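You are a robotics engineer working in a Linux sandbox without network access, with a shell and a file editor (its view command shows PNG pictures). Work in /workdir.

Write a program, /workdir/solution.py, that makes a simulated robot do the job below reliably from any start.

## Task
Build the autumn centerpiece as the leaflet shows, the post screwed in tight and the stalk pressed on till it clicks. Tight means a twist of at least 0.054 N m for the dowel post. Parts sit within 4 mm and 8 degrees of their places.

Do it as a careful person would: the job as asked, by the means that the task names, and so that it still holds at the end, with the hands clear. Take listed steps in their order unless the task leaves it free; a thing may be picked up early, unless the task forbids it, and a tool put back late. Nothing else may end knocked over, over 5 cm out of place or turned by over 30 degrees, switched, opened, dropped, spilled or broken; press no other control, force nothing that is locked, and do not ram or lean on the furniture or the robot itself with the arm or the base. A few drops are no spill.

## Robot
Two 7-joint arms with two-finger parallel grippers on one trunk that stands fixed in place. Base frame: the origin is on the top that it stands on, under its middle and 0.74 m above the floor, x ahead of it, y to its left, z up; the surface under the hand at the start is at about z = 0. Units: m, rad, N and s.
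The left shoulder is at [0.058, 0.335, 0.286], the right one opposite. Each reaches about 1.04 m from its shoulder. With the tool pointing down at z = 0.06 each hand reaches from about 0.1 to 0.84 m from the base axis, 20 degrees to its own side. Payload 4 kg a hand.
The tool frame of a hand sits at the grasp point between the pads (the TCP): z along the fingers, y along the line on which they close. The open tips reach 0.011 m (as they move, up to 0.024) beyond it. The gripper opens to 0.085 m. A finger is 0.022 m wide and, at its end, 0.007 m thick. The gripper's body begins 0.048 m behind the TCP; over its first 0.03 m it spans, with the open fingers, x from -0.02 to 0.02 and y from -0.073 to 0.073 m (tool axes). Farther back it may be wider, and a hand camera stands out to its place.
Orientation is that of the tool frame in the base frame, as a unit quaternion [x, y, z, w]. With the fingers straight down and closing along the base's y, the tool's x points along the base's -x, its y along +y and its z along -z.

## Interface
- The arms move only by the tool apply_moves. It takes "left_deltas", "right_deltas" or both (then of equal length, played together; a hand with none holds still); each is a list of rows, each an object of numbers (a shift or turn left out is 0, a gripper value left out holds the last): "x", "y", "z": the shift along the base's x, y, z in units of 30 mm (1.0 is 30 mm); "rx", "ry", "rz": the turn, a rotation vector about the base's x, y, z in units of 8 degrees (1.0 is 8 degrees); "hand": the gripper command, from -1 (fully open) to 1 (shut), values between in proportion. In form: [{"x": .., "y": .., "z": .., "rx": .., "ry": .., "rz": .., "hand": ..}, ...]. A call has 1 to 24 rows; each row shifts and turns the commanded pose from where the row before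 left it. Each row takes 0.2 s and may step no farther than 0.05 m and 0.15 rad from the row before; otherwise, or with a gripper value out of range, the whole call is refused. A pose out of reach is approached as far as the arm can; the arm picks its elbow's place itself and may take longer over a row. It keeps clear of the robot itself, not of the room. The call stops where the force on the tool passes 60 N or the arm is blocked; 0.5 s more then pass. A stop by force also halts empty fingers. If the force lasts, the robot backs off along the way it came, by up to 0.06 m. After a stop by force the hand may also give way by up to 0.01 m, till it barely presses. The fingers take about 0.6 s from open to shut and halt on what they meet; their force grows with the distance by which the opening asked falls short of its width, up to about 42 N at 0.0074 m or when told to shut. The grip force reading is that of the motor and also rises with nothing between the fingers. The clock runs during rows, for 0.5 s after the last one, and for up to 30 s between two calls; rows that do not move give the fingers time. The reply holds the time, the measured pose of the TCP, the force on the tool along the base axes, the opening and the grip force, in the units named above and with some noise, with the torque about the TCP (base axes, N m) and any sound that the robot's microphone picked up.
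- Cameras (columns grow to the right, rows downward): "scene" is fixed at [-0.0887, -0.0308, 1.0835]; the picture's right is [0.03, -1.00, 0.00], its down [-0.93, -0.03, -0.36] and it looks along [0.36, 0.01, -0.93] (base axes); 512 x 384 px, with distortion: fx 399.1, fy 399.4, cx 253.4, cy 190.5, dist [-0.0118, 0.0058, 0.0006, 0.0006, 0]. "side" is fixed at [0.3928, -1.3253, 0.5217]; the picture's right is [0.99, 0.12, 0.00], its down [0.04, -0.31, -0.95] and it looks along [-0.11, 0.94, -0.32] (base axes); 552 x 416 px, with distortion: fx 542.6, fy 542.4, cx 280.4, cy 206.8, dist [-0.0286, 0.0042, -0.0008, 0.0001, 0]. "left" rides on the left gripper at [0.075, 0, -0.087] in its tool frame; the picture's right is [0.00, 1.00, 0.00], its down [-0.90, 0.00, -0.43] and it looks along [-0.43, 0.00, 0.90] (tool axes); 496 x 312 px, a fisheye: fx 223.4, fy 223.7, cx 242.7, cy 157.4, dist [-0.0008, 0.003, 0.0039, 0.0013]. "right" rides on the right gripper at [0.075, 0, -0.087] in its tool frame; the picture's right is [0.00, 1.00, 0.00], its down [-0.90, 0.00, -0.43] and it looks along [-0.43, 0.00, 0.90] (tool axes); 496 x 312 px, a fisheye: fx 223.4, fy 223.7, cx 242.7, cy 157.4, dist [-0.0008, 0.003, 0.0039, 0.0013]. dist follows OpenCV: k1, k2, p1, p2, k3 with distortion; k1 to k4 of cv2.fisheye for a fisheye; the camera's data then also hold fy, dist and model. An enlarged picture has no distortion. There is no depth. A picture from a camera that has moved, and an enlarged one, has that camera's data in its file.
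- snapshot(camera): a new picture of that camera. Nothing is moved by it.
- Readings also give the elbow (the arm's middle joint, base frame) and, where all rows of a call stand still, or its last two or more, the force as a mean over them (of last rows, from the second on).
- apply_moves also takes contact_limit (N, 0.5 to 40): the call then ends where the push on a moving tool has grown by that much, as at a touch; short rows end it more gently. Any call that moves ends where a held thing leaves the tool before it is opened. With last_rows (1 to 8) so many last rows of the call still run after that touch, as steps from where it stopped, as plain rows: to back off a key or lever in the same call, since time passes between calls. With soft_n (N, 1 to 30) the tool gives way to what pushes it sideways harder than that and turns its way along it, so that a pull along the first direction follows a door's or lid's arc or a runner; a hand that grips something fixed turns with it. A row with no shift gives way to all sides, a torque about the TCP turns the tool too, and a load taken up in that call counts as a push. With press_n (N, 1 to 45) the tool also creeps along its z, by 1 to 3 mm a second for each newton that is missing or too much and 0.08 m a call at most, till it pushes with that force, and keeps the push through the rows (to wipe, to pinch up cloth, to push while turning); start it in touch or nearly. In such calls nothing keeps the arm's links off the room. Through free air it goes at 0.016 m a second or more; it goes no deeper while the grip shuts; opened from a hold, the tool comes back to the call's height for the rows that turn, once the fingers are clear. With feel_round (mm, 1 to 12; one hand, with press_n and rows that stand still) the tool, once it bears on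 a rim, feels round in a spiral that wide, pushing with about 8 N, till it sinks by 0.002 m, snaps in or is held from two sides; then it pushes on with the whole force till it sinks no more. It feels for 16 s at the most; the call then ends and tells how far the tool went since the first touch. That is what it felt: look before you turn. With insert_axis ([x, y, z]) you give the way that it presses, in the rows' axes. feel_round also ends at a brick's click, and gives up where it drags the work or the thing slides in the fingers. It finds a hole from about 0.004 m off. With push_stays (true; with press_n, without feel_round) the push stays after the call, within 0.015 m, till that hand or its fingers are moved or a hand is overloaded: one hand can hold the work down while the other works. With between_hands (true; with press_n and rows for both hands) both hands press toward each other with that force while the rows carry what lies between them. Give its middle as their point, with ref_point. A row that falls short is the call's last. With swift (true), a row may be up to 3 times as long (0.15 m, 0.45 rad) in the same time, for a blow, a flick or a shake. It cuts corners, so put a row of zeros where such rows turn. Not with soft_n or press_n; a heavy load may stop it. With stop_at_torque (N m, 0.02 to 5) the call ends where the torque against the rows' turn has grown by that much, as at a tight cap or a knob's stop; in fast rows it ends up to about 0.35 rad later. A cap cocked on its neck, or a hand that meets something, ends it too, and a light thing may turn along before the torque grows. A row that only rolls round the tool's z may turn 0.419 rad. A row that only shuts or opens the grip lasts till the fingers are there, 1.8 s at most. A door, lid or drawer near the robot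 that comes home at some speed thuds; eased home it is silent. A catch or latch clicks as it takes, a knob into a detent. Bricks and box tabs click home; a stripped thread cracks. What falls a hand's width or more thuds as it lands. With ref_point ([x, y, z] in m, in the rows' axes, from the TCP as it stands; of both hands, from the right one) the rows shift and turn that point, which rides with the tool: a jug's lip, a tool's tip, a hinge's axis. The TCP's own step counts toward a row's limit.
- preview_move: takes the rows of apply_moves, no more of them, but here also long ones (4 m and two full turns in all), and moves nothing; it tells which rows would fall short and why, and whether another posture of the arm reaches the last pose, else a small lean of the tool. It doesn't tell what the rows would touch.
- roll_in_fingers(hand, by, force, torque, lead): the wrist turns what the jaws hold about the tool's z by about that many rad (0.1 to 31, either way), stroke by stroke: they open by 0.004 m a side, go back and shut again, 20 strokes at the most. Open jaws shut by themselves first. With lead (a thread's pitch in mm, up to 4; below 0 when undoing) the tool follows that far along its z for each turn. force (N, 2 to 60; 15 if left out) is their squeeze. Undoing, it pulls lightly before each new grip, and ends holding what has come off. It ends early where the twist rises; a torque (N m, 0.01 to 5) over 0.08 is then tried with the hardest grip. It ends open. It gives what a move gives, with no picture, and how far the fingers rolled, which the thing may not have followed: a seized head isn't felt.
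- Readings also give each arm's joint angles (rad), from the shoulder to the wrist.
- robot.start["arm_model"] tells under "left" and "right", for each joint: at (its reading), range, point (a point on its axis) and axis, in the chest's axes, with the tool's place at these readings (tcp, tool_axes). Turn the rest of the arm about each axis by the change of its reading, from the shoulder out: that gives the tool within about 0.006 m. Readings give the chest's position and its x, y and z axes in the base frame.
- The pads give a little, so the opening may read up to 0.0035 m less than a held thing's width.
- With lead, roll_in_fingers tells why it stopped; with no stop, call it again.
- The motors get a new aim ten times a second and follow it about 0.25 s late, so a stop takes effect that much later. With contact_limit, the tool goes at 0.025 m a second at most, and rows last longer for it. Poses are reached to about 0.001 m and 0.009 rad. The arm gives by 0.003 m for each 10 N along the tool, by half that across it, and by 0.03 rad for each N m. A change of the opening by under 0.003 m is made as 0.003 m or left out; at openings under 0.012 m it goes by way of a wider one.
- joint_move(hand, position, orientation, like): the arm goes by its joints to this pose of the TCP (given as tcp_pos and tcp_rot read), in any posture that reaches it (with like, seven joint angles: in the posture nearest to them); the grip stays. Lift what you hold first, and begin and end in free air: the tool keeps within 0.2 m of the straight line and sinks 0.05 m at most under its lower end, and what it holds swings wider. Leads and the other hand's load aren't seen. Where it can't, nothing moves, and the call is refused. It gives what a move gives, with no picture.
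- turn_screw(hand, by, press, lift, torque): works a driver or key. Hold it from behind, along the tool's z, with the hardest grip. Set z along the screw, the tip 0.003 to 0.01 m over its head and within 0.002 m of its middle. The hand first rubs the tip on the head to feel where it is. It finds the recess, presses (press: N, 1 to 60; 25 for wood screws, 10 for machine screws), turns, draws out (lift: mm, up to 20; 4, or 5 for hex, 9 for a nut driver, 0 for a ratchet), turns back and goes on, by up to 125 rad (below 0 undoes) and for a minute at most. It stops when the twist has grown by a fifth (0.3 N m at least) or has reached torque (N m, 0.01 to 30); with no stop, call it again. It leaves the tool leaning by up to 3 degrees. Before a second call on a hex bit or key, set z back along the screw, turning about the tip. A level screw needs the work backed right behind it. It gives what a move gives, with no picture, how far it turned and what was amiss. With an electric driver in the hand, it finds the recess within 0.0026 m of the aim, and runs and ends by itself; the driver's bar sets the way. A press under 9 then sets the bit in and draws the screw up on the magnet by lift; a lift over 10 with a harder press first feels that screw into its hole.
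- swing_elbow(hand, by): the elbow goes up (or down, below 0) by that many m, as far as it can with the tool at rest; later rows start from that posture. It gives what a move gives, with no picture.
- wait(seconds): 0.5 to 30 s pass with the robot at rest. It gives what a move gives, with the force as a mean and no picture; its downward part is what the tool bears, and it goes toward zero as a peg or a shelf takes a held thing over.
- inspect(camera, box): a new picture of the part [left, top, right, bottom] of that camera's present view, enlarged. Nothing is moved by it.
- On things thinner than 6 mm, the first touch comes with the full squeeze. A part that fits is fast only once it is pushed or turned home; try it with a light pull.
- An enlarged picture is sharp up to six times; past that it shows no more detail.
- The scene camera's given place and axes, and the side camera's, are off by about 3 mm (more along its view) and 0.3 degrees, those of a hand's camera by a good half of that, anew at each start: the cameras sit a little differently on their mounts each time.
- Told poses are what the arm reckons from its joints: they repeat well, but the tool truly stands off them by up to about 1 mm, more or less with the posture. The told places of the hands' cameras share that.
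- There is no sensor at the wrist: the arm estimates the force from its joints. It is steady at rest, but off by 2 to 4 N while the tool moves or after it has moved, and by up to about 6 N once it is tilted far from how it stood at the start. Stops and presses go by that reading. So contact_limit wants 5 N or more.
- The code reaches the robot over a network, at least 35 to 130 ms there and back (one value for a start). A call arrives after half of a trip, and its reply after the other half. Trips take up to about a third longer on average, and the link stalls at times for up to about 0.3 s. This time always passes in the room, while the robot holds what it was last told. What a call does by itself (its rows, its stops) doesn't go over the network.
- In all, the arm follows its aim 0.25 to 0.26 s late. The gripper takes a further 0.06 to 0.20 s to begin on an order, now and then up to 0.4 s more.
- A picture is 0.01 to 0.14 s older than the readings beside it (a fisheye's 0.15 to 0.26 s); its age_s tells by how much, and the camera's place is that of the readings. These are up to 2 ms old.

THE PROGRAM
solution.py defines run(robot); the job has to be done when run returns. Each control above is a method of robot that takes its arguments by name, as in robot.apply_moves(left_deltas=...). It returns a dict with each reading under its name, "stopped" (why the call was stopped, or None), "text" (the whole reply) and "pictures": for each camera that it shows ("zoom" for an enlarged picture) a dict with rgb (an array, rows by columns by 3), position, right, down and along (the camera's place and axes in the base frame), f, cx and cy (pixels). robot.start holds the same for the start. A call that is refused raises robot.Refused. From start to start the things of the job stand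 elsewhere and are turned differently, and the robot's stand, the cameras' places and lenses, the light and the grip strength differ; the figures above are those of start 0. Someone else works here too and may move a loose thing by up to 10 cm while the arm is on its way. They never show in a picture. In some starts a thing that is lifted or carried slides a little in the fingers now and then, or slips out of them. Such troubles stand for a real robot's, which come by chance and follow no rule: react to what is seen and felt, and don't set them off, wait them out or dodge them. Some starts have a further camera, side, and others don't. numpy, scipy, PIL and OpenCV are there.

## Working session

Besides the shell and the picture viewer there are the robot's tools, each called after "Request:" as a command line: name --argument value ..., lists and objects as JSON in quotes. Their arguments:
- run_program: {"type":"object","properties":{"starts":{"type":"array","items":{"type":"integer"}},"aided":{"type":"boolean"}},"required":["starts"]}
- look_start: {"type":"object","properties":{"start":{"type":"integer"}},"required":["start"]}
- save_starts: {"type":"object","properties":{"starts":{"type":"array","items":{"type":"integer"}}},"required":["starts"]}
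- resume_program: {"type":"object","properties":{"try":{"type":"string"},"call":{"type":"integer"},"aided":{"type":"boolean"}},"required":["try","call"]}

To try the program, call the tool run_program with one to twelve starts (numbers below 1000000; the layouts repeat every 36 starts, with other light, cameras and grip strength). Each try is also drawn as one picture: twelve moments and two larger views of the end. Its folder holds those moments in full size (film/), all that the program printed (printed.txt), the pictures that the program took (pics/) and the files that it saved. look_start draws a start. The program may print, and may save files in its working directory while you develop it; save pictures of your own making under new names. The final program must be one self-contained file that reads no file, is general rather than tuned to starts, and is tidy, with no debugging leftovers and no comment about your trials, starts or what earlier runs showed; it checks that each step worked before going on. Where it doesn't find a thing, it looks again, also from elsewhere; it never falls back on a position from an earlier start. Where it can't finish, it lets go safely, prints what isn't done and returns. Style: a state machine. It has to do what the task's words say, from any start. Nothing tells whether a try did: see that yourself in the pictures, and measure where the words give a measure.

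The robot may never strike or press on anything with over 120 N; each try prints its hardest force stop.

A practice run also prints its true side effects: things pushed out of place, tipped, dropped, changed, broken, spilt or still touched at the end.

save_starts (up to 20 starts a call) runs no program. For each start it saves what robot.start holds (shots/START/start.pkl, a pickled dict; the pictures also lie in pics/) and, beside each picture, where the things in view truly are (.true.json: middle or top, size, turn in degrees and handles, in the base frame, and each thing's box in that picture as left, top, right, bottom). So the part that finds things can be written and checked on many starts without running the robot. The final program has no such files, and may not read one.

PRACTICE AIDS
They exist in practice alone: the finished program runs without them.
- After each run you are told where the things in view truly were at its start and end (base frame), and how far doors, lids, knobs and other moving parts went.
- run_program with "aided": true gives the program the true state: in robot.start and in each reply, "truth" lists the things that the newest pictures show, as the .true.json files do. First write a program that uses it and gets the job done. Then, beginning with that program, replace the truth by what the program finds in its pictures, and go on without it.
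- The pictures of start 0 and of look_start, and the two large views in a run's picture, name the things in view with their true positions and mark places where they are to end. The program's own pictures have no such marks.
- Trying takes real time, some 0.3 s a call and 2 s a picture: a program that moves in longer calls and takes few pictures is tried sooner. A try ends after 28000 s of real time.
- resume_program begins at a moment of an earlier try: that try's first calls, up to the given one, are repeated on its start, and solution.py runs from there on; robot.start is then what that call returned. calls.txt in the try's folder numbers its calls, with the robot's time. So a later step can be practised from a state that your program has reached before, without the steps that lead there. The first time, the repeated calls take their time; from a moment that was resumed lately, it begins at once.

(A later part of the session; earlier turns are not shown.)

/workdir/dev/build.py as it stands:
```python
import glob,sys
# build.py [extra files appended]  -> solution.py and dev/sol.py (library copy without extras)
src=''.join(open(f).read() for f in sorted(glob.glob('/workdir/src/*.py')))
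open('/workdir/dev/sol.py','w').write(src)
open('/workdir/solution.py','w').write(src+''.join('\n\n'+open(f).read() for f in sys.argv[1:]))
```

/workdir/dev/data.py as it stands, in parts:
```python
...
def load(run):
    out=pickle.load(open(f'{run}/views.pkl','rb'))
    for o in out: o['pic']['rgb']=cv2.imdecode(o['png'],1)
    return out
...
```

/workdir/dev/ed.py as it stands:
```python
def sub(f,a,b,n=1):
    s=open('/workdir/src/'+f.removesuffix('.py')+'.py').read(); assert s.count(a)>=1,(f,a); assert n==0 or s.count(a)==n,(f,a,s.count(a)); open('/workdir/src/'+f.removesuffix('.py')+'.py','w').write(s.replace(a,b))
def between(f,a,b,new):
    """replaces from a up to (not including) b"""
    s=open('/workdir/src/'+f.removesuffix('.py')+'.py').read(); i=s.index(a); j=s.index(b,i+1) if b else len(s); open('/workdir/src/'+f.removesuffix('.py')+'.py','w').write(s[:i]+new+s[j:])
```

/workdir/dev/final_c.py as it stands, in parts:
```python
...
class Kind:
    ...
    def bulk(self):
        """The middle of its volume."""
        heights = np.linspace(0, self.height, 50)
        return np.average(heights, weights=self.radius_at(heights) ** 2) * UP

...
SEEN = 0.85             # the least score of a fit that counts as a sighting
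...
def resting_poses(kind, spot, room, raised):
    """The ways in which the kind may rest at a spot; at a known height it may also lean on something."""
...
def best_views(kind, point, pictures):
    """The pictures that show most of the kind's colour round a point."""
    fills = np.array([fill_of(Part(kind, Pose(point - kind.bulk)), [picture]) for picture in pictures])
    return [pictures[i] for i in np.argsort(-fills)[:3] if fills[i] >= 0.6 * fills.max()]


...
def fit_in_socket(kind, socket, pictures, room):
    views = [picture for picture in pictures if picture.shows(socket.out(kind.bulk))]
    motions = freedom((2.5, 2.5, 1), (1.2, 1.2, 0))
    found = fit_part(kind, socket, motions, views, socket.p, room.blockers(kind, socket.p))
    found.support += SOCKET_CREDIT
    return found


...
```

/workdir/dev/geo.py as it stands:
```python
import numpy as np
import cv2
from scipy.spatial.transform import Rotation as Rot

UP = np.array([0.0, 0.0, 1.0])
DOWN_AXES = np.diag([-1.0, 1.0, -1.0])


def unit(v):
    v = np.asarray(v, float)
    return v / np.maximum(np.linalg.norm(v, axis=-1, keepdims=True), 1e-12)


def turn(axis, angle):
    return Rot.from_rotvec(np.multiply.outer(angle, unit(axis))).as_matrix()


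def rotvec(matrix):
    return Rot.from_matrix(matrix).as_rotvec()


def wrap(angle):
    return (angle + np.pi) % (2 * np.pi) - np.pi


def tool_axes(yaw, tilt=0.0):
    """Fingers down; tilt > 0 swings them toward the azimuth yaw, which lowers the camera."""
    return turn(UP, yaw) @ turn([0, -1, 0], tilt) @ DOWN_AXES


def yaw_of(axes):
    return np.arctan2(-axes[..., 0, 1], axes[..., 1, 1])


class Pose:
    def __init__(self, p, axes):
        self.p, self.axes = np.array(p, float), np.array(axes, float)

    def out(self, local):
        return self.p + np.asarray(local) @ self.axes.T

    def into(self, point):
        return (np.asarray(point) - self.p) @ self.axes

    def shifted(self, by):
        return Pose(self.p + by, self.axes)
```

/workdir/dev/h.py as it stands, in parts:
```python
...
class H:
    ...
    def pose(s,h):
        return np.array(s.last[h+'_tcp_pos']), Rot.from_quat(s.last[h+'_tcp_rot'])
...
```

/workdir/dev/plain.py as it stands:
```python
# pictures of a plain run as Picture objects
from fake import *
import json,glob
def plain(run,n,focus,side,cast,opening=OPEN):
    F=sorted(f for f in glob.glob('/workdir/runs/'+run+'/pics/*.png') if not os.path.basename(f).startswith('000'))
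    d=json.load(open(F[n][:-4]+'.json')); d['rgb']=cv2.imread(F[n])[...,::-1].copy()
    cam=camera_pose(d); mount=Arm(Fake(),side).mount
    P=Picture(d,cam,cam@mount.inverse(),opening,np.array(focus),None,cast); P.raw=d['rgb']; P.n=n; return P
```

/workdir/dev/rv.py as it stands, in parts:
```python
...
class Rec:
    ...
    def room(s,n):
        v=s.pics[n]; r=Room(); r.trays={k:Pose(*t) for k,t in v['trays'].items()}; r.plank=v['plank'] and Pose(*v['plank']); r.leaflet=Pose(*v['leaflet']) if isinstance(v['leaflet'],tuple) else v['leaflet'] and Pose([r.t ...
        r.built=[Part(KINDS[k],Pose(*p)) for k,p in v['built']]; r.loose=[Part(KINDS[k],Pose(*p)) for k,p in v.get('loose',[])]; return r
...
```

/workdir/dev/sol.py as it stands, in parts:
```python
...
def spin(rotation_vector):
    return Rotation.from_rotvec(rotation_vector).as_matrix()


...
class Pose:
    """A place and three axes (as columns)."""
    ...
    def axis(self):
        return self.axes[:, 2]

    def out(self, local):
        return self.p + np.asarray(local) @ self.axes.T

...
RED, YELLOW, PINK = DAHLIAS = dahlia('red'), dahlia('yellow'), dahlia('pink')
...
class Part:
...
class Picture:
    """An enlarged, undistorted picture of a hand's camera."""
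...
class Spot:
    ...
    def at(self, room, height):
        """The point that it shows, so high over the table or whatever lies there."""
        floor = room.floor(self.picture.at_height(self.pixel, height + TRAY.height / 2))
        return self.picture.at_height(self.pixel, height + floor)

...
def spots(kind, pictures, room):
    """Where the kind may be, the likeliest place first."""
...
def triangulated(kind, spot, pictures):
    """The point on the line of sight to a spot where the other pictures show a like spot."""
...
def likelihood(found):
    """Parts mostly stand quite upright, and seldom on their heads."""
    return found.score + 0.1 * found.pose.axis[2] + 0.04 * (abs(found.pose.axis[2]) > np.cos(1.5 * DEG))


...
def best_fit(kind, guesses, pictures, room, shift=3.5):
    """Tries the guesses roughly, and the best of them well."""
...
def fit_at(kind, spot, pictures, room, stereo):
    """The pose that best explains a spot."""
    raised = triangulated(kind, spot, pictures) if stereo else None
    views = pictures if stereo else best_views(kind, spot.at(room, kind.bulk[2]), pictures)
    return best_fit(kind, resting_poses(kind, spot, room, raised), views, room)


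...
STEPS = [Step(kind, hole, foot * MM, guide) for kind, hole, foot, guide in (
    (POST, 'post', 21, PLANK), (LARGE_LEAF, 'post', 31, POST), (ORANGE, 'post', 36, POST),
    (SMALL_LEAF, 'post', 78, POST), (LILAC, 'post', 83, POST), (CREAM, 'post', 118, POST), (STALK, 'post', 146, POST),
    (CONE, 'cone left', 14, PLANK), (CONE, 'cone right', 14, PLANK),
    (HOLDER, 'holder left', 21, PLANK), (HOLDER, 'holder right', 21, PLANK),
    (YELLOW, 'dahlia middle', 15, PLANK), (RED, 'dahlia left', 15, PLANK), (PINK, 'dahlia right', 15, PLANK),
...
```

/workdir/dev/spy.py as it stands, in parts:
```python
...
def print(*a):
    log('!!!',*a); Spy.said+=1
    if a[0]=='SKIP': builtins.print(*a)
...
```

```bash
cd /workdir; cp dev/final_c.py solution.py; for d in $(ls -d runs/*_start* | tail -4); do echo "#### $d"; grep -v "survey " $d/log.txt | cut -c1-330 | head -48; done
```

```text
#### runs/046_start104
   86     missing [] cast [ -1.8   0.1 -14.2   0.0] [ 3.0 -0.2  9.4  0.0]
   86 == red dahlia at dahlia left #35 real 163
   99     locate red dahlia pics [14, 15] 1.64(1.62)+0.91 err [ 0.0 -1.8 -0.4] tilt 70/69
   99     (hook failed) plan AttributeError("'NoneType' object has no attribute 'pose'")
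   99    drag #43
  146 !!! drag: the red dahlia lay where it could not be gripped
  146    recover #57
  150 == red dahlia at dahlia left #59 real 226
  171     ~~ moved red silk dahlia [186.0 404.0  14.0] -> [180.0 353.0  31.0] tilt 69 180 yaw -9.0 11.0
  174     locate red dahlia pics [17, 18] 0.92(0.80)+0.67 err [  0.4   8.7 -15.8] tilt 76/180
  174     preview: left hand would fall short: row 17, 19, 20, 21 (row 17: the arm would meet the robot's body; short by 0.003 m and 0.07 rad; no clear posture reaches t joints [ 0.0  0.0 -0.1  2.2  0.1  1.2  0.4] nominal [0.1 0.0 0.0 2.2 0.1 1.2 0.4]
  174     plan left  tilt 30 price 2.7 w 41 cost 9.4+0.1 open 45 drop 0 #80
  198     FAILED red dahlia pics [17, 18, 20] 0.88(0.77)+0.69 err [  1.3   8.4 -16.6] tilt 74/180
  198 !!! grasp: the fingers missed the red dahlia
  198    recover #89
  202 == red dahlia at dahlia left #91 real 287
  211     ~~ moved red silk dahlia [180.0 353.0  31.0] -> [162.0 379.0  31.0] tilt 180 180 yaw 11.0 33.0
  214     locate red dahlia pics [21, 22] 1.75(1.74)+0.60 err [ 0.3 -1.1 -1.4] tilt 179/180
  214     preview: left hand would fall short: row 15, 16, 17, 19, 20, 21 (row 15: the arm would meet the robot's body; short by 0.006 m and 0.07 rad; no clear posture r joints [0.3 0.0 0.1 2.2 0.2 1.2 0.5] nominal [0.2 0.0 0.0 2.2 0.2 1.2 0.5]
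  240     plan right stopover tilt 120 price 16.8 w 6 cost 25.3+4.4 open 17 drop 4 #119
  262     load d[1.3 0.1 0.9] 1.1deg red dahlia pics [25] 1.80(1.80)+0.11 err [-1.1  0.7 -0.9] tilt 179/180
  281     load d[0.2 0.0 0.2] 0.3deg red dahlia pics [26] 1.79(1.79)+0.10 err [0.1 1.9 0.2] tilt 70/71
  281    set_down #139
  284     apply_moves #141 stopped in row 8 (right hand): touch  F [ 1.7 -0.4  1.6] z 28.4
  284    leave #141
  287 == red dahlia at dahlia left #143 real 400
  292     ~~ moved red silk dahlia [ 488.0 -543.0   32.0] -> [ 484.0 -546.0   14.0] tilt 71 69 yaw -163.0 -169.0
  294     locate red dahlia pics [27, 28] 1.71(1.70)+0.45 err [-0.2  1.6 -1.9] tilt 69/69
  294     plan right  tilt 55 price 3.0 w 41 cost 4.9+0.0 open 52 drop 0 #152
  313     load d[0.1 0.8 0.6] 1.0deg red dahlia pics [31] 1.77(1.77)+0.54 err [-0.1  0.9 -2.2] tilt 70/69
  327     guide plank pics [32, 33] 1.13(1.08)+0.90 err [-1.0  0.6 -1.1] tilt 0/0
  327     load d[ 0.8  0.0 -0.6] 0.8deg red dahlia pics [34] 1.77(1.77)+0.76 err [-2.3  0.9 -0.4] tilt 1/1
  334     load d[-0.6 -0.0  0.6] 0.6deg red dahlia pics [35] 1.81(1.81)+0.77 err [-2.2  0.7 -0.3] tilt 1/2
  334     guide plank pics [32, 33, 35] 1.12(1.07)+0.86 err [-1.0  0.7 -1.0] tilt 0/0
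  340     insert foot z 22.2 F [1.2 2.2 3.2] w 40.8 #178
  343     lower foot z 14.6 F [ 0.9  1.8 13.1] w 40.8 #180
  346     check red dahlia pics [36] 1.57(1.57)+0.76 err [-1.6  1.1  0.1] tilt 0/0
  352 !!! time is up
  352 END 0 real 480
#### runs/046_start140
   81     missing [] cast [-4.2 -0.2 -7.2  0.0] [ 1.0  0.2 -6.6  0.0]
   81 == red dahlia at dahlia left #33 real 158
   94     locate red dahlia pics [14, 15] 1.64(1.62)+0.91 err [ 0.4 -2.0 -0.8] tilt 70/69
   94     (hook failed) plan AttributeError("'NoneType' object has no attribute 'pose'")
   94    drag #41
  139 !!! drag: the red dahlia lay where it could not be gripped
  139    recover #54
  143 == red dahlia at dahlia left #56 real 217
  165     ~~ moved red silk dahlia [186.0 404.0  14.0] -> [184.0 351.0  31.0] tilt 69 180 yaw -9.0 18.0
  168     locate red dahlia pics [17, 18] 0.95(0.93)+0.54 err [  6.6   8.5 -16.4] tilt 59/180
  168     preview: left hand would fall short: row 19, 21, 22, 23 (row 19: the arm would meet the robot's body; short by 0.002 m and 0.052 rad; no clear posture reaches  joints [ 0.0  0.1 -0.1  2.1  0.1  1.2  0.4] nominal [0.1 0.1 0.0 2.1 0.1 1.2 0.4]
  181     plan right  tilt 40 price 5.3 w 41 cost 9.9+0.0 open 45 drop 0 #83
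  202     FAILED red dahlia pics [17, 18, 20] 0.87(0.67)+0.53 err [  6.6   8.7 -16.4] tilt 59/180
  202 !!! grasp: the fingers missed the red dahlia
  202    recover #92
  206 == red dahlia at dahlia left #94 real 277
  228     locate red dahlia pics [21, 22] 1.66(1.62)+0.57 err [-0.2 -0.7 -1.9] tilt 179/180
  228     preview: left hand would fall short: row 21, 22, 23 (row 21: the arm would meet the robot's body; short by 0.024 m and 0.0 rad; no clear posture reaches the la joints [ 0.0  0.0 -0.2  2.2  0.2  1.2  0.5] nominal [0.2 0.0 0.0 2.2 0.2 1.2 0.5]
  255     plan right stopover tilt -120 price 11.5 w 6 cost 15.2+11.0 open 17 drop 8 #132
  282     load d[0.0 0.7 0.4] 1.1deg red dahlia pics [25] 1.63(1.63)+0.81 err [-0.1  0.0 -0.6] tilt 179/180
  296     load d[-0.0  0.1  0.1] 0.5deg red dahlia pics [26] 1.50(1.50)+0.80 err [-0.7  0.7  1.3] tilt 70/70
  296    set_down #149
  300    leave #151
  302 == red dahlia at dahlia left #153 real 395
  316     ~~ moved red silk dahlia [248.0  -4.0  42.0] -> [250.0  -5.0  14.0] tilt 70 69 yaw -146.0 -146.0
  320     locate red dahlia pics [27, 28] 1.82(1.81)+0.77 err [ 0.2  1.0 -2.1] tilt 69/69
  333     plan right  tilt 40 price 0.9 w 41 cost 2.3+0.0 open 52 drop 0 #167
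  361     load d[ 1.4 -0.0  0.2] 0.8deg red dahlia pics [31] 1.78(1.78)+0.79 err [-0.3 -0.3 -1.7] tilt 70/70
  377     guide plank pics [32, 33] 1.38(1.38)+0.71 err [-0.1 -0.5 -0.9] tilt 0/0
  377     load d[-0.3 -0.0  0.8] 0.5deg red dahlia pics [34] 1.68(1.68)+0.62 err [-0.5 -1.6 -0.5] tilt 0/0
  383     load d[0.1 0.0 0.2] 0.2deg red dahlia pics [35] 1.71(1.71)+0.69 err [-0.9 -1.3 -1.1] tilt 0/0
  383     guide plank pics [32, 33, 35] 1.46(1.34)+0.72 err [-0.1 -0.6 -0.9] tilt 0/0
  388     apply_moves #199 stopped in row 12 (right hand): touch  F [-1.3  0.9  2.0] z 90.4
  390     apply_moves #200 stopped in row 6 (right hand): touch  F [ 0.5  1.1 -0.4] z 90.0
  390 !!! time is up
  390 END 1 real 480
#### runs/046_start176
   90     missing [] cast [-4.6 -3.0  1.7  0.0] [2.6 0.2 7.9 0.0]
   90 == red dahlia at dahlia left #36 real 168
  102     locate red dahlia pics [14, 15] 1.59(1.55)+0.92 err [ 0.5 -1.4 -0.8] tilt 70/69
  102     (hook failed) plan AttributeError("'NoneType' object has no attribute 'pose'")
  102    drag #44
  151 !!! drag: the red dahlia lay where it could not be gripped
  151    recover #58
  154 == red dahlia at dahlia left #60 real 230
  178     ~~ moved red silk dahlia [186.0 404.0  14.0] -> [179.0 353.0  31.0] tilt 69 180 yaw -9.0 10.0
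  181     locate red dahlia pics [17, 18] 1.04(0.89)+0.57 err [ -4.3  -1.0 -12.9] tilt 59/180
  195     plan right stopover tilt -55 price 3.3 w 41 cost 8.1+0.3 open 52 drop 0 #76
  220     FAILED red dahlia pics [17, 18, 20] 1.05(0.89)+0.61 err [ -4.6  -0.8 -13.5] tilt 60/180
  220 !!! grasp: the fingers missed the red dahlia
  220    recover #86
  224 == red dahlia at dahlia left #88 real 295
  249     locate red dahlia pics [21, 22] 1.65(1.64)+0.56 err [ 0.3 -0.8 -1.2] tilt 179/180
  249     preview: left hand would fall short: row 18, 19, 23 (row 18: the arm would meet the robot's body; short by 0.003 m and 0.052 rad; no clear posture reaches the  joints [ 0.1  0.0 -0.1  2.1  0.2  1.2  0.5] nominal [0.2 0.0 0.0 2.1 0.2 1.2 0.5]
  282     plan right stopover tilt -135 price 11.5 w 6 cost 15.7+7.2 open 17 drop 8 #123
  306     load d[-0.4 -0.5 -0.0] 0.7deg red dahlia pics [25] 1.48(1.48)+0.80 err [ 0.1 -0.3 -1.5] tilt 179/180
  335     load d[-0.1  0.0  0.2] 0.1deg red dahlia pics [26] 1.53(1.53)+0.70 err [-0.0  0.5  0.1] tilt 70/70
  335    set_down #144
  339    leave #146
  342 == red dahlia at dahlia left #148 real 439
  350     ~~ moved red silk dahlia [ 472.0 -544.0   40.0] -> [ 467.0 -544.0   14.0] tilt 70 69 yaw 148.0 146.0
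  352     locate red dahlia pics [27, 28] 1.82(1.80)+0.83 err [ 1.1 -0.1 -1.4] tilt 70/69
  352     plan right  tilt 40 price 0.9 w 41 cost 2.4+0.0 open 52 drop 0 #157
  379     load d[ 0.5 -1.3  0.3] 1.5deg red dahlia pics [31] 1.85(1.85)+0.83 err [ 0.3 -0.1 -1.5] tilt 70/69
  386 !!! time is up
  386 END 1 real 482
#### runs/046_start284
   87     missing [] cast [ -3.2   0.3 -21.4   0.0] [ 2.8  1.1 11.4  0.0]
   87 == red dahlia at dahlia left #35 real 163
  100     locate red dahlia pics [14, 15] 1.64(1.62)+0.90 err [ 1.1 -0.6 -1.1] tilt 70/69
  100     (hook failed) plan AttributeError("'NoneType' object has no attribute 'pose'")
  100    drag #43
  144 !!! drag: the red dahlia lay where it could not be gripped
  144    recover #56
  148 == red dahlia at dahlia left #58 real 225
  170     ~~ moved red silk dahlia [186.0 404.0  14.0] -> [184.0 352.0  31.0] tilt 69 180 yaw -9.0 17.0
  173     locate red dahlia pics [17, 18] 1.17(0.86)+0.47 err [ -8.5   9.5 -21.7] tilt 71/180
  173     (hook failed) plan AttributeError("'NoneType' object has no attribute 'pose'")
  173    drag #70
  193 !!! drag: the red dahlia lay where it could not be gripped
  193    recover #73
  196 == red dahlia at dahlia left #75 real 280
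  204     locate red dahlia pics [20, 21] 1.70(1.66)+0.56 err [ 0.2 -0.4 -1.1] tilt 179/180
  204     preview: left hand would fall short: row 21, 22, 23 (row 21: the arm would meet the robot's body; short by 0.027 m and 0.0 rad; no clear posture reaches the la joints [ 0.0  0.0 -0.1  2.2  0.2  1.1  0.5] nominal [0.2 0.0 0.0 2.2 0.2 1.1 0.5]
  232     preview: left hand would fall short: row 22, 23, 24 (row 22: the arm would meet the robot's body; short by 0.033 m and 0.035 rad; no clear posture reaches the  joints [-0.0 -0.0 -0.0  2.0  0.0  1.2  1.6] nominal [ 0.0 -0.0  0.0  2.0  0.0  1.2  1.5]
  232     plan left stopover tilt -135 price 13.9 w 6 cost 16.8+2.5 open 17 drop 0 #107
  262     load d[-0.4  0.5 -0.5] 1.0deg red dahlia pics [24] 1.65(1.65)+0.83 err [ 0.5 -1.1 -0.5] tilt 179/180
  269     load d[-0.1  0.1  0.1] 0.8deg red dahlia pics [25] 1.66(1.66)+0.82 err [ 0.1 -0.3 -0.9] tilt 179/179
  269    set_down #119
  276     apply_moves #121 stopped in row 21 (left hand): touch  F [1.6 0.3 0.8] z 62.2
  276    leave #121
  278 == red dahlia at dahlia left #123 real 404
  284     ~~ moved red silk dahlia [479.0 211.0 104.0] -> [479.0 211.0  31.0] tilt 179 180 yaw -4.0 -4.0
  287     locate red dahlia pics [26, 27] 1.70(1.67)+0.50 err [ 0.7  0.2 -1.3] tilt 179/180
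  326 !!! time is up
  326 END 1 real 489
```

```bash
cd /workdir; python3 dev/build.py; cp solution.py dev/final_d.py; cp dev/final_c.py solution.py; sed -n 1003,1126p dev/sol.py; sed -n 1162,1172p dev/sol.py; cat dev/t61.py | head -50; grep -n "def load\b\|def rebuild\|def pics" -r dev/*.py | head
```

```text
class Spot:
    """A patch of a kind's colour and size in a picture."""
    strength: float
    picture: Picture
    pixel: np.ndarray

    def at(self, room, height):
        """The point that it shows, so high over the table or whatever lies there."""
        floor = room.floor(self.picture.at_height(self.pixel, height + TRAY.height / 2))
        return self.picture.at_height(self.pixel, height + floor)

    def shows(self, part):
        eye = self.picture.camera.p
        return part.covers(eye, self.picture.at_height(self.pixel[None], 0.0))[0]


def patches(kind, picture):
    """A small map that peaks on patches of the kind's colour and size, its scale to the picture, and that size."""
    zoom = 400 / picture.scale(picture.focus)
    chance = cv2.resize(picture.colour(kind.colours), None, fx=zoom, fy=zoom, interpolation=cv2.INTER_AREA)
    blur = 400 * np.sqrt(kind.body.var(0).sum() / 3) * 1.4
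    return cv2.GaussianBlur(chance, (0, 0), blur) - cv2.GaussianBlur(chance, (0, 0), 2 * blur), zoom, blur


def spots(kind, pictures, room):
    """Where the kind may be, the likeliest place first."""
    found = []
    for picture in pictures if kind.colours else ():
        patch, zoom, blur = patches(kind, picture)
        for row, column in peaks_of(patch, 7, 0.08):
            pixel = (np.array([column, row]) + 0.5) / zoom - 0.5
            inset = min(*pixel, *(picture.size - pixel)) * zoom / (2.5 * blur)
            found.append(Spot(patch[row, column] * min(inset, 1), picture, pixel))
    kept, (right, left) = [], room.span(0.45, 0.4)
    for spot in sorted(found, key=lambda spot: -spot.strength):
        point = spot.at(room, kind.bulk[2])
        on_table = -0.06 < point[0] < 0.66 and right < point[1] < left
        printed = kind.bulk[2] < 0.025 and spot.shows(Part(LEAFLET, room.leaflet @ SHEET))
        if on_table and not printed and spot.picture.shows(point) and not room.hidden(spot.picture.camera.p, point):
            if all(np.linalg.norm(point - other.at(room, kind.bulk[2])) > 0.025 for other in kept):
                kept.append(spot)
    return kept


def resting_freedom(kind, pose, shift=3.5):
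    """The motions that a fit may make from a guess of how a part rests."""
    turn = (2, 2, 12) if kind.flat else (3, 3, 0) if abs(pose.axis[2]) > 0.99 else (16, 10, 0)
    return np.c_[freedom((shift, shift, shift)), freedom(turn=turn, axes=pose.axes)]


def resting_poses(kind, spot, room, raised):
    """The ways in which the kind may rest at a spot; at a known height it may also lean on something."""
    for lean in kind.rests if raised is None or kind.flat else kind.rests + (40 * DEG, 145 * DEG):
        for yaw in range(0, 180, 30) if kind.flat else [0] if np.sin(lean) < 0.1 else range(0, 360, 45):
            axes = spin(yaw * DEG * UP) @ spin([0, lean, 0])
            rested = spot.at(room, kind.depth_under(lean))
            bulk = rested if raised is None or 0 < rested[2] - raised[2] < 0.015 else raised
            yield Pose(bulk - axes @ kind.bulk, axes)


def lookalikes(kind, pose):
    """Poses that show nearly the same flanks: end for end, and farther along the part's length."""
    return [moved(pose, pose.out(kind.bulk), np.r_[share * kind.height * pose.axis, turn * pose.axes[:, 0]])
            for turn in (0, np.pi) for share in np.linspace(-0.18, 0.18, 7)]


def triangulated(kind, spot, pictures):
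    """The point on the line of sight to a spot where the other pictures show a like spot."""
    line = spot.picture.at_height(spot.pixel, np.arange(0.0, 0.17, 0.001)[:, None])
    shown = 0
    for picture in pictures:
        patch, zoom, _ = patches(kind, picture)
        shown += sample(patch, (picture.project(line)[None] + 0.5) * zoom - 0.5)[0] * picture.shows(line)
    return line[shown.argmax()]


def best_views(kind, point, pictures):
    """The pictures that show most of the kind's colour round a point."""
    fills = np.array([fill_of(Part(kind, Pose(point - kind.bulk)), [picture]) for picture in pictures])
    return [pictures[i] for i in np.argsort(-fills)[:3] if fills[i] >= 0.6 * fills.max()]


def likelihood(found):
    """Parts mostly stand quite upright, and seldom on their heads."""
    return found.score + 0.1 * found.pose.axis[2] + 0.04 * (abs(found.pose.axis[2]) > np.cos(1.5 * DEG))


def fit_resting(kind, pose, motions, pictures, room, effort=1.0):
    """A fit that counts for less where nothing would bear the part, or where it would reach under the table."""
    found = fit_part(kind, pose, motions, pictures, blockers=room.blockers(kind, pose.out(kind.bulk)), effort=effort)
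    found.support -= np.interp(room.gap_under(Part(kind, found.pose)), (0.003, 0.008), (0, 0.15))
    found.support -= np.interp(-found.pose.out(kind.skin)[:, 2].min(), (0.008, 0.02), (0, 0.4))
    found.support += 0.05 * min(room.sought.count(kind), 3)
    if kind is POST:
        found.fill = 0.45 * np.sqrt(fill_of(Part(replace(POST, colours=('pale', 'cream')), found.pose), pictures))
    return found


def best_fit(kind, guesses, pictures, room, shift=3.5):
    """Tries the guesses roughly, and the best of them well."""
    rough = [fit_resting(kind, pose, resting_freedom(kind, pose, shift), pictures, room, 0.4) for pose in guesses]
    poses = [found.pose for found in sorted(rough, key=likelihood)[-3:]]
    fits = [fit_resting(kind, pose, 0.6 * resting_freedom(kind, pose), pictures, room) for pose in poses]
    for pose in [pose for pose in poses if abs(pose.axis[2]) > 0.97][-1:]:
        axes = leaning(pose.axis * np.sign(pose.axis[2])).T @ pose.axes
        level = Pose(pose.out(kind.bulk) - axes @ kind.bulk, axes)
        fits.append(fit_resting(kind, level, freedom((2, 2, 2), (0.5, 0.5, 4 * kind.flat)), pictures, room))
    return max(fits, key=likelihood)


def fit_at(kind, spot, pictures, room, stereo):
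    """The pose that best explains a spot."""
    raised = triangulated(kind, spot, pictures) if stereo else None
    views = pictures if stereo else best_views(kind, spot.at(room, kind.bulk[2]), pictures)
    return best_fit(kind, resting_poses(kind, spot, room, raised), views, room)


def fit_in_socket(kind, socket, pictures, room):
    views = [picture for picture in pictures if picture.shows(socket.out(kind.bulk))]
    motions = freedom((2.5, 2.5, 1), (1.2, 1.2, 0))
    found = fit_part(kind, socket, motions, views, socket.p, room.blockers(kind, socket.p))
    found.support += SOCKET_CREDIT
    return found

def sightings(kind, pictures, room, count, stereo=False):
    """Fits for the likeliest places of a kind in the pictures, best first."""
    fits = [fit_in_socket(kind, socket, pictures, room) for socket in room.sockets(kind)
            if any(picture.shows(socket.out(kind.bulk)) for picture in pictures)]
    if kind is POST and all(found.score < SEEN for found in fits):
        fits += [best_fit(POST, [guess], pictures if stereo else [picture], room, 5) for picture in pictures
                 for ends in light_bars(picture, room, count) for guess in lying_poses(ends, picture, room)]
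    places = [spot for spot in spots(kind, pictures, room) if not any(spot.shows(part) for part in room.built)]
    fits += [fit_at(kind, spot, pictures, room, stereo) for spot in places[:count]]
    return sorted((found for found in fits if found.score > SEEN), key=lambda found: -found.score)

from plain import *
def files(run): return {int(os.path.basename(f).split('_')[0]):f for f in glob.glob('/workdir/runs/'+run+'/pics/*zoom.png')}
def load(run,call,side,focus=None,cast=0.0,opening=OPEN):
    f=files(run)[call]; d=json.load(open(f[:-4]+'.json')); d['rgb']=cv2.imread(f)[...,::-1].copy()
    cam=camera_pose(d); mount=Arm(Fake(),side).mount
    if focus is None:
        sight=cam.axes@[0,-0.3,1]; focus=cam.p+sight*(0.03-cam.p[2])/sight[2]
    P=Picture(d,cam,cam@mount.inverse(),opening,np.array(focus),None,cast); P.n=call; return P
def survey(run,stock=True):
    c='/tmp/sv_%s.pkl'%run
    F=files(run); calls=sorted(F)[4:]; calls=[c for c in calls[:12] if c+1 in F and c+2 not in F or c-1 in F and c-2 not in F and abs(json.load(open(F[c][:-4]+'.json'))['position'][2]-0.47)<0.01]
    shots={'left':[],'right':[]}
    for n in calls:
        d=json.load(open(F[n][:-4]+'.json'))
        if abs(d['position'][2]-0.47)>0.01: continue
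        side='left' if d['right'][0]<0 else 'right'; shots[side].append(load(run,n,side))
    pictures=shots['left']+shots['right']; trays=find_trays(pictures); casts={}
    for s in shots:
        casts[s]=colour_cast(trays[s].pose,shots[s])
        for p in shots[s]: p.recast(casts[s])
    room=Room(); trays,plank=find_trays(pictures),find_plank(pictures)
    room.trays,room.plank={s:f.pose for s,f in trays.items()},plank.pose; room.leaflet=find_leaflet(room,pictures)
    if stock: take_stock([s.kind for s in STEPS],pictures,room)
    return room,casts
def say(t,f,k): print(t,'%.2f+%.2f like %.2f'%(f.support,f.fill,likelihood(f)),(f.pose.out(k.bulk)*1000).round(1),'foot',(f.pose.p*1000).round(1),'tilt %.0f'%np.degrees(np.arccos(f.pose.axis[2])))
if __name__=='__main__':
    run='043_start212'; room,casts=survey(run)
    for p in room.loose: print(p.kind.name,p.middle.round(3),'tilt %.0f'%np.degrees(np.arccos(p.pose.axis[2])))
    part=[p for p in room.loose if p.kind is YELLOW][0]; pt=part.pose.out(YELLOW.bulk)
    views=[load(run,c,'right',pt,casts['right']) for c in (542,544)]
    f=best_fit(YELLOW,[part.pose],views,room); say('own',f,YELLOW)
    for g in sightings(YELLOW,views,room,2,stereo=True): say('sight',g,YELLOW)
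    say('upright',fit_resting(YELLOW,Pose([0.202,-0.43,0.009]),freedom((2,2,2),(0.5,0.5,0)),views,room),YELLOW)
    say('alike',best_fit(YELLOW,lookalikes(YELLOW,f.pose),views,room),YELLOW)
dev/data.py:3:def load(run):
dev/t61.py:3:def load(run,call,side,focus=None,cast=0.0,opening=OPEN):
```

```bash
cd /workdir/dev; cat data.py | head -30; cat > t72.py <<'E'
from t70 import *
def recs(run):
    f=open('/workdir/runs/%s/rec.pkl'%run,'rb')
    while True:
        try: yield pickle.load(f)
        except EOFError: return
K={k.name:k for k in [s.kind for s in STEPS]}
def say(t,f,k=RED): print(t,'%.2f(%.2f)+%.2f like %.2f'%(f.support,f.weakest,f.fill,likelihood(f)),(f.pose.out(k.bulk)*1000).round(1),'tilt %.0f'%np.degrees(np.arccos(f.pose.axis[2])))
ims=[]
for run,ns in (('046_start104',(17,18)),('046_start284',(17,18)),('046_start176',(17,18))):
    P={r['n']:r for r in recs(run) if r['type']=='pic'}; r=P[ns[0]]
    room.trays={k:Pose(*v) for k,v in r['trays'].items()}; room.plank=Pose(*r['plank']); room.leaflet=Pose(*r['leaflet']); room.loose=[Part(K[k],Pose(*p)) for k,p in r['loose']]
    V=[]
    for n in ns:
        r=P[n]; d=dict(r['pic'],rgb=cv2.imdecode(r['png'],1)); V.append(Picture(d,Pose(*r['camera']),Pose(*r['tool']),r['width'],r['focus'],None,r['cast'])); ims.append(cv2.resize(d['rgb'][...,::-1],(260,260)))
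    part=room.loose[0]; print(run,part.kind.name,part.pose.out(RED.bulk))
    say('own',best_fit(RED,[part.pose],V,room))
    for s in spots(RED,V,room):
        print(' spot',s.strength,s.at(room,0.014),'tri',triangulated(RED,s,V)); say('  at',fit_at(RED,s,V,room,True))
    t=[t for t in r['truth'] if t['name']=='red silk dahlia'][0]['centre']
    say('true',best_fit(RED,[Pose([t[0],t[1],0.062],spin([np.pi,0,0]))],V,room))
cv2.imwrite('/workdir/m.png',np.hstack(ims))
E
time python3 t72.py
```

```text
import pickle,numpy as np,cv2,glob
from geo import *
def load(run):
    out=pickle.load(open(f'{run}/views.pkl','rb'))
    for o in out: o['pic']['rgb']=cv2.imdecode(o['png'],1)
    return out
def proj(pic,X):
    c=(np.asarray(X)-pic['position'])@np.array([pic['right'],pic['down'],pic['along']]).T
    return np.stack([pic['f']*c[...,0]/c[...,2]+pic['cx'],pic['f']*c[...,1]/c[...,2]+pic['cy']],-1)
def ray(pic,u):
    u=np.asarray(u,float); return unit(((u[...,0]-pic['cx'])/pic['f'])[...,None]*pic['right']+((u[...,1]-pic['cy'])/pic['f'])[...,None]*pic['down']+pic['along'])
def onz(pic,u,z):
    d=ray(pic,u); return pic['position']+d*((z-pic['position'][2])/d[...,2])[...,None]
def tri(obs):
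    A=np.zeros((3,3));b=np.zeros(3)
    for pic,u in obs:
        d=ray(pic,u); P=np.eye(3)-np.outer(d,d); A+=P; b+=P@pic['position']
    return np.linalg.solve(A,b)
def plane_view(pic,o,a,b,ua,ub):
    X=np.asarray(o)+ua[None,:,None]*np.asarray(a)+ub[:,None,None]*np.asarray(b)
    u=proj(pic,X).astype('f4')
    return cv2.remap(pic['rgb'],u[...,0],u[...,1],cv2.INTER_CUBIC)
def grid(im,ua,ub,step):
    im=im.copy()
    for g in np.arange(np.ceil(ua.min()*1000/step)*step,ua.max()*1000,step):
        x=int(np.argmin(abs(ua*1000-g))); im[::4,x]=(0,255,255); cv2.putText(im,'%d'%g,(x,10),0,0.33,(0,255,255))
    for g in np.arange(np.ceil(ub.min()*1000/step)*step,ub.max()*1000,step):
        y=int(np.argmin(abs(ub*1000-g))); im[y,::4]=(0,255,255); cv2.putText(im,'%d'%g,(0,y),0,0.33,(0,255,255))
    return im
def save(name,im): cv2.imwrite(name,im[...,::-1])
046_start104 post [0.394 0.18  0.057]
own 0.00(0.00)+0.00 like 0.14 [394.4 180.4  56.6] tilt nan
 spot 0.3047688 [0.187 0.351 0.014] tri [0.197 0.337 0.042]
  at 1.00(0.51)+0.60 like 1.40 [192.5 337.2  43.6] tilt 71
true 1.61(1.54)+0.46 like 1.83 [179.5 352.4  12.8] tilt 180
046_start284 post [0.396 0.181 0.057]
own 0.00(0.00)+0.00 like 0.14 [396.5 180.7  56.6] tilt 0
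 spot 0.29695216 [0.191 0.35  0.014] tri [0.203 0.336 0.043]
  at 0.96(0.43)+0.56 like 1.32 [197.  338.7  40. ] tilt 74
true 1.62(1.53)+0.41 like 1.81 [185.  351.3  13.6] tilt 179
046_start176 post [0.396 0.18  0.057]
own 0.00(0.00)+0.00 like 0.14 [395.8 180.3  56.5] tilt 0
 spot 0.2888794 [0.187 0.349 0.014] tri [0.196 0.338 0.038]
  at 1.00(0.94)+0.57 like 1.39 [188.1 345.8  27.5] tilt 59
true 1.59(1.52)+0.45 like 1.80 [179.7 352.   13. ] tilt 180/workdir/dev/t72.py:8: RuntimeWarning: invalid value encountered in arccos
  def say(t,f,k=RED): print(t,'%.2f(%.2f)+%.2f like %.2f'%(f.support,f.weakest,f.fill,likelihood(f)),(f.pose.out(k.bulk)*1000).round(1),'tilt %.0f'%np.degrees(np.arccos(f.pose.axis[2])))

real	0m10.895s
user	0m11.278s
sys	0m0.196s
```

View /workdir/m.png

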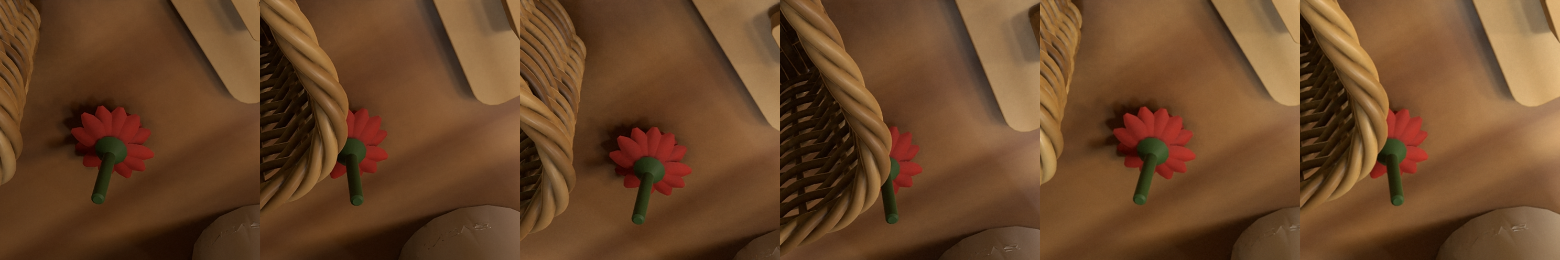

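```bash
cd /workdir/dev; cat > /tmp/e2.py <<'E'
from ed import *
between('d2_find','def fit_at(','def fit_in_socket(','''def fit_at(kind, spot, pictures, room, stereo):
    """The pose that best explains a spot. One that is half hidden in a picture may seem higher than it is."""
    rested = resting_poses(kind, spot, room, None)
    if not stereo:
        return best_fit(kind, rested, best_views(kind, spot.at(room, kind.bulk[2]), pictures), room)
    found = best_fit(kind, resting_poses(kind, spot, room, triangulated(kind, spot, pictures)), pictures, room)
    if found.support < SEEN + 0.35:
        found = max(found, best_fit(kind, rested, pictures, room), key=likelihood)
    return found


''')
E
PYTHONPATH=. python3 /tmp/e2.py; cd ..; python3 dev/build.py; cd dev; time python3 t72.py 2>/dev/null; cd ..; awk 'length>120' solution.py; diff dev/final_c.py solution.py; cp solution.py dev/final_d.py
```

```text
046_start104 post [0.394 0.18  0.057]
own 0.00(0.00)+0.00 like 0.14 [394.4 180.4  56.6] tilt nan
 spot 0.3047688 [0.187 0.351 0.014] tri [0.197 0.337 0.042]
  at 1.62(1.53)+0.45 like 1.83 [179.8 352.3  12.9] tilt 179
true 1.61(1.54)+0.46 like 1.83 [179.5 352.4  12.8] tilt 180
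046_start284 post [0.396 0.181 0.057]
own 0.00(0.00)+0.00 like 0.14 [396.5 180.7  56.6] tilt 0
 spot 0.29695216 [0.191 0.35  0.014] tri [0.203 0.336 0.043]
  at 1.61(1.51)+0.42 like 1.80 [185.  351.3  13.6] tilt 179
true 1.62(1.53)+0.41 like 1.81 [185.  351.3  13.6] tilt 179
046_start176 post [0.396 0.18  0.057]
own 0.00(0.00)+0.00 like 0.14 [395.8 180.3  56.5] tilt 0
 spot 0.2888794 [0.187 0.349 0.014] tri [0.196 0.338 0.038]
  at 1.59(1.51)+0.43 like 1.79 [180.  351.8  12.9] tilt 179
true 1.59(1.52)+0.45 like 1.80 [179.7 352.   13. ] tilt 180
1114,1117c1114,1121
<     """The pose that best explains a spot."""
<     raised = triangulated(kind, spot, pictures) if stereo else None
<     views = pictures if stereo else best_views(kind, spot.at(room, kind.bulk[2]), pictures)
<     return best_fit(kind, resting_poses(kind, spot, room, raised), views, room)
---
>     """The pose that best explains a spot. One that is half hidden in a picture may seem higher than it is."""
>     rested = resting_poses(kind, spot, room, None)
>     if not stereo:
>         return best_fit(kind, rested, best_views(kind, spot.at(room, kind.bulk[2]), pictures), room)
>     found = best_fit(kind, resting_poses(kind, spot, room, triangulated(kind, spot, pictures)), pictures, room)
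>     if found.support < SEEN + 0.35:
>         found = max(found, best_fit(kind, rested, pictures, room), key=likelihood)
>     return found
1671c1675
<     """The grips on a kind, cheapest first. Awkward ones hold it at any tilt, off its middle or by its ends."""
---
>     """The grips on a kind, cheapest first. Awkward ones hold it at any tilt, off its middle, by ends or stem."""
1681a1686,1688
>     if awkward and kind in DAHLIAS:
>         stem = (0.006, 0.008, 0.008 * UP)
>         holds += [(10.0, tool_axes(0.0, tilt * DEG), *stem) for tilt in range(105, 270, 15)]
1844a1852,1853
>     if kind in DAHLIAS and part.pose.axis[2] < -0.9:
>         poses += leaning_poses(kind, places, np.pi)[::6]
2448c2457
<         return abs(self.arm.width - self.pick.grip.width) < 0.0065
---
>         return self.arm.width > 0.001 and abs(self.arm.width - self.pick.grip.width) < 0.0065
real	0m13.877s
user	0m14.131s
sys	0m0.211s
```

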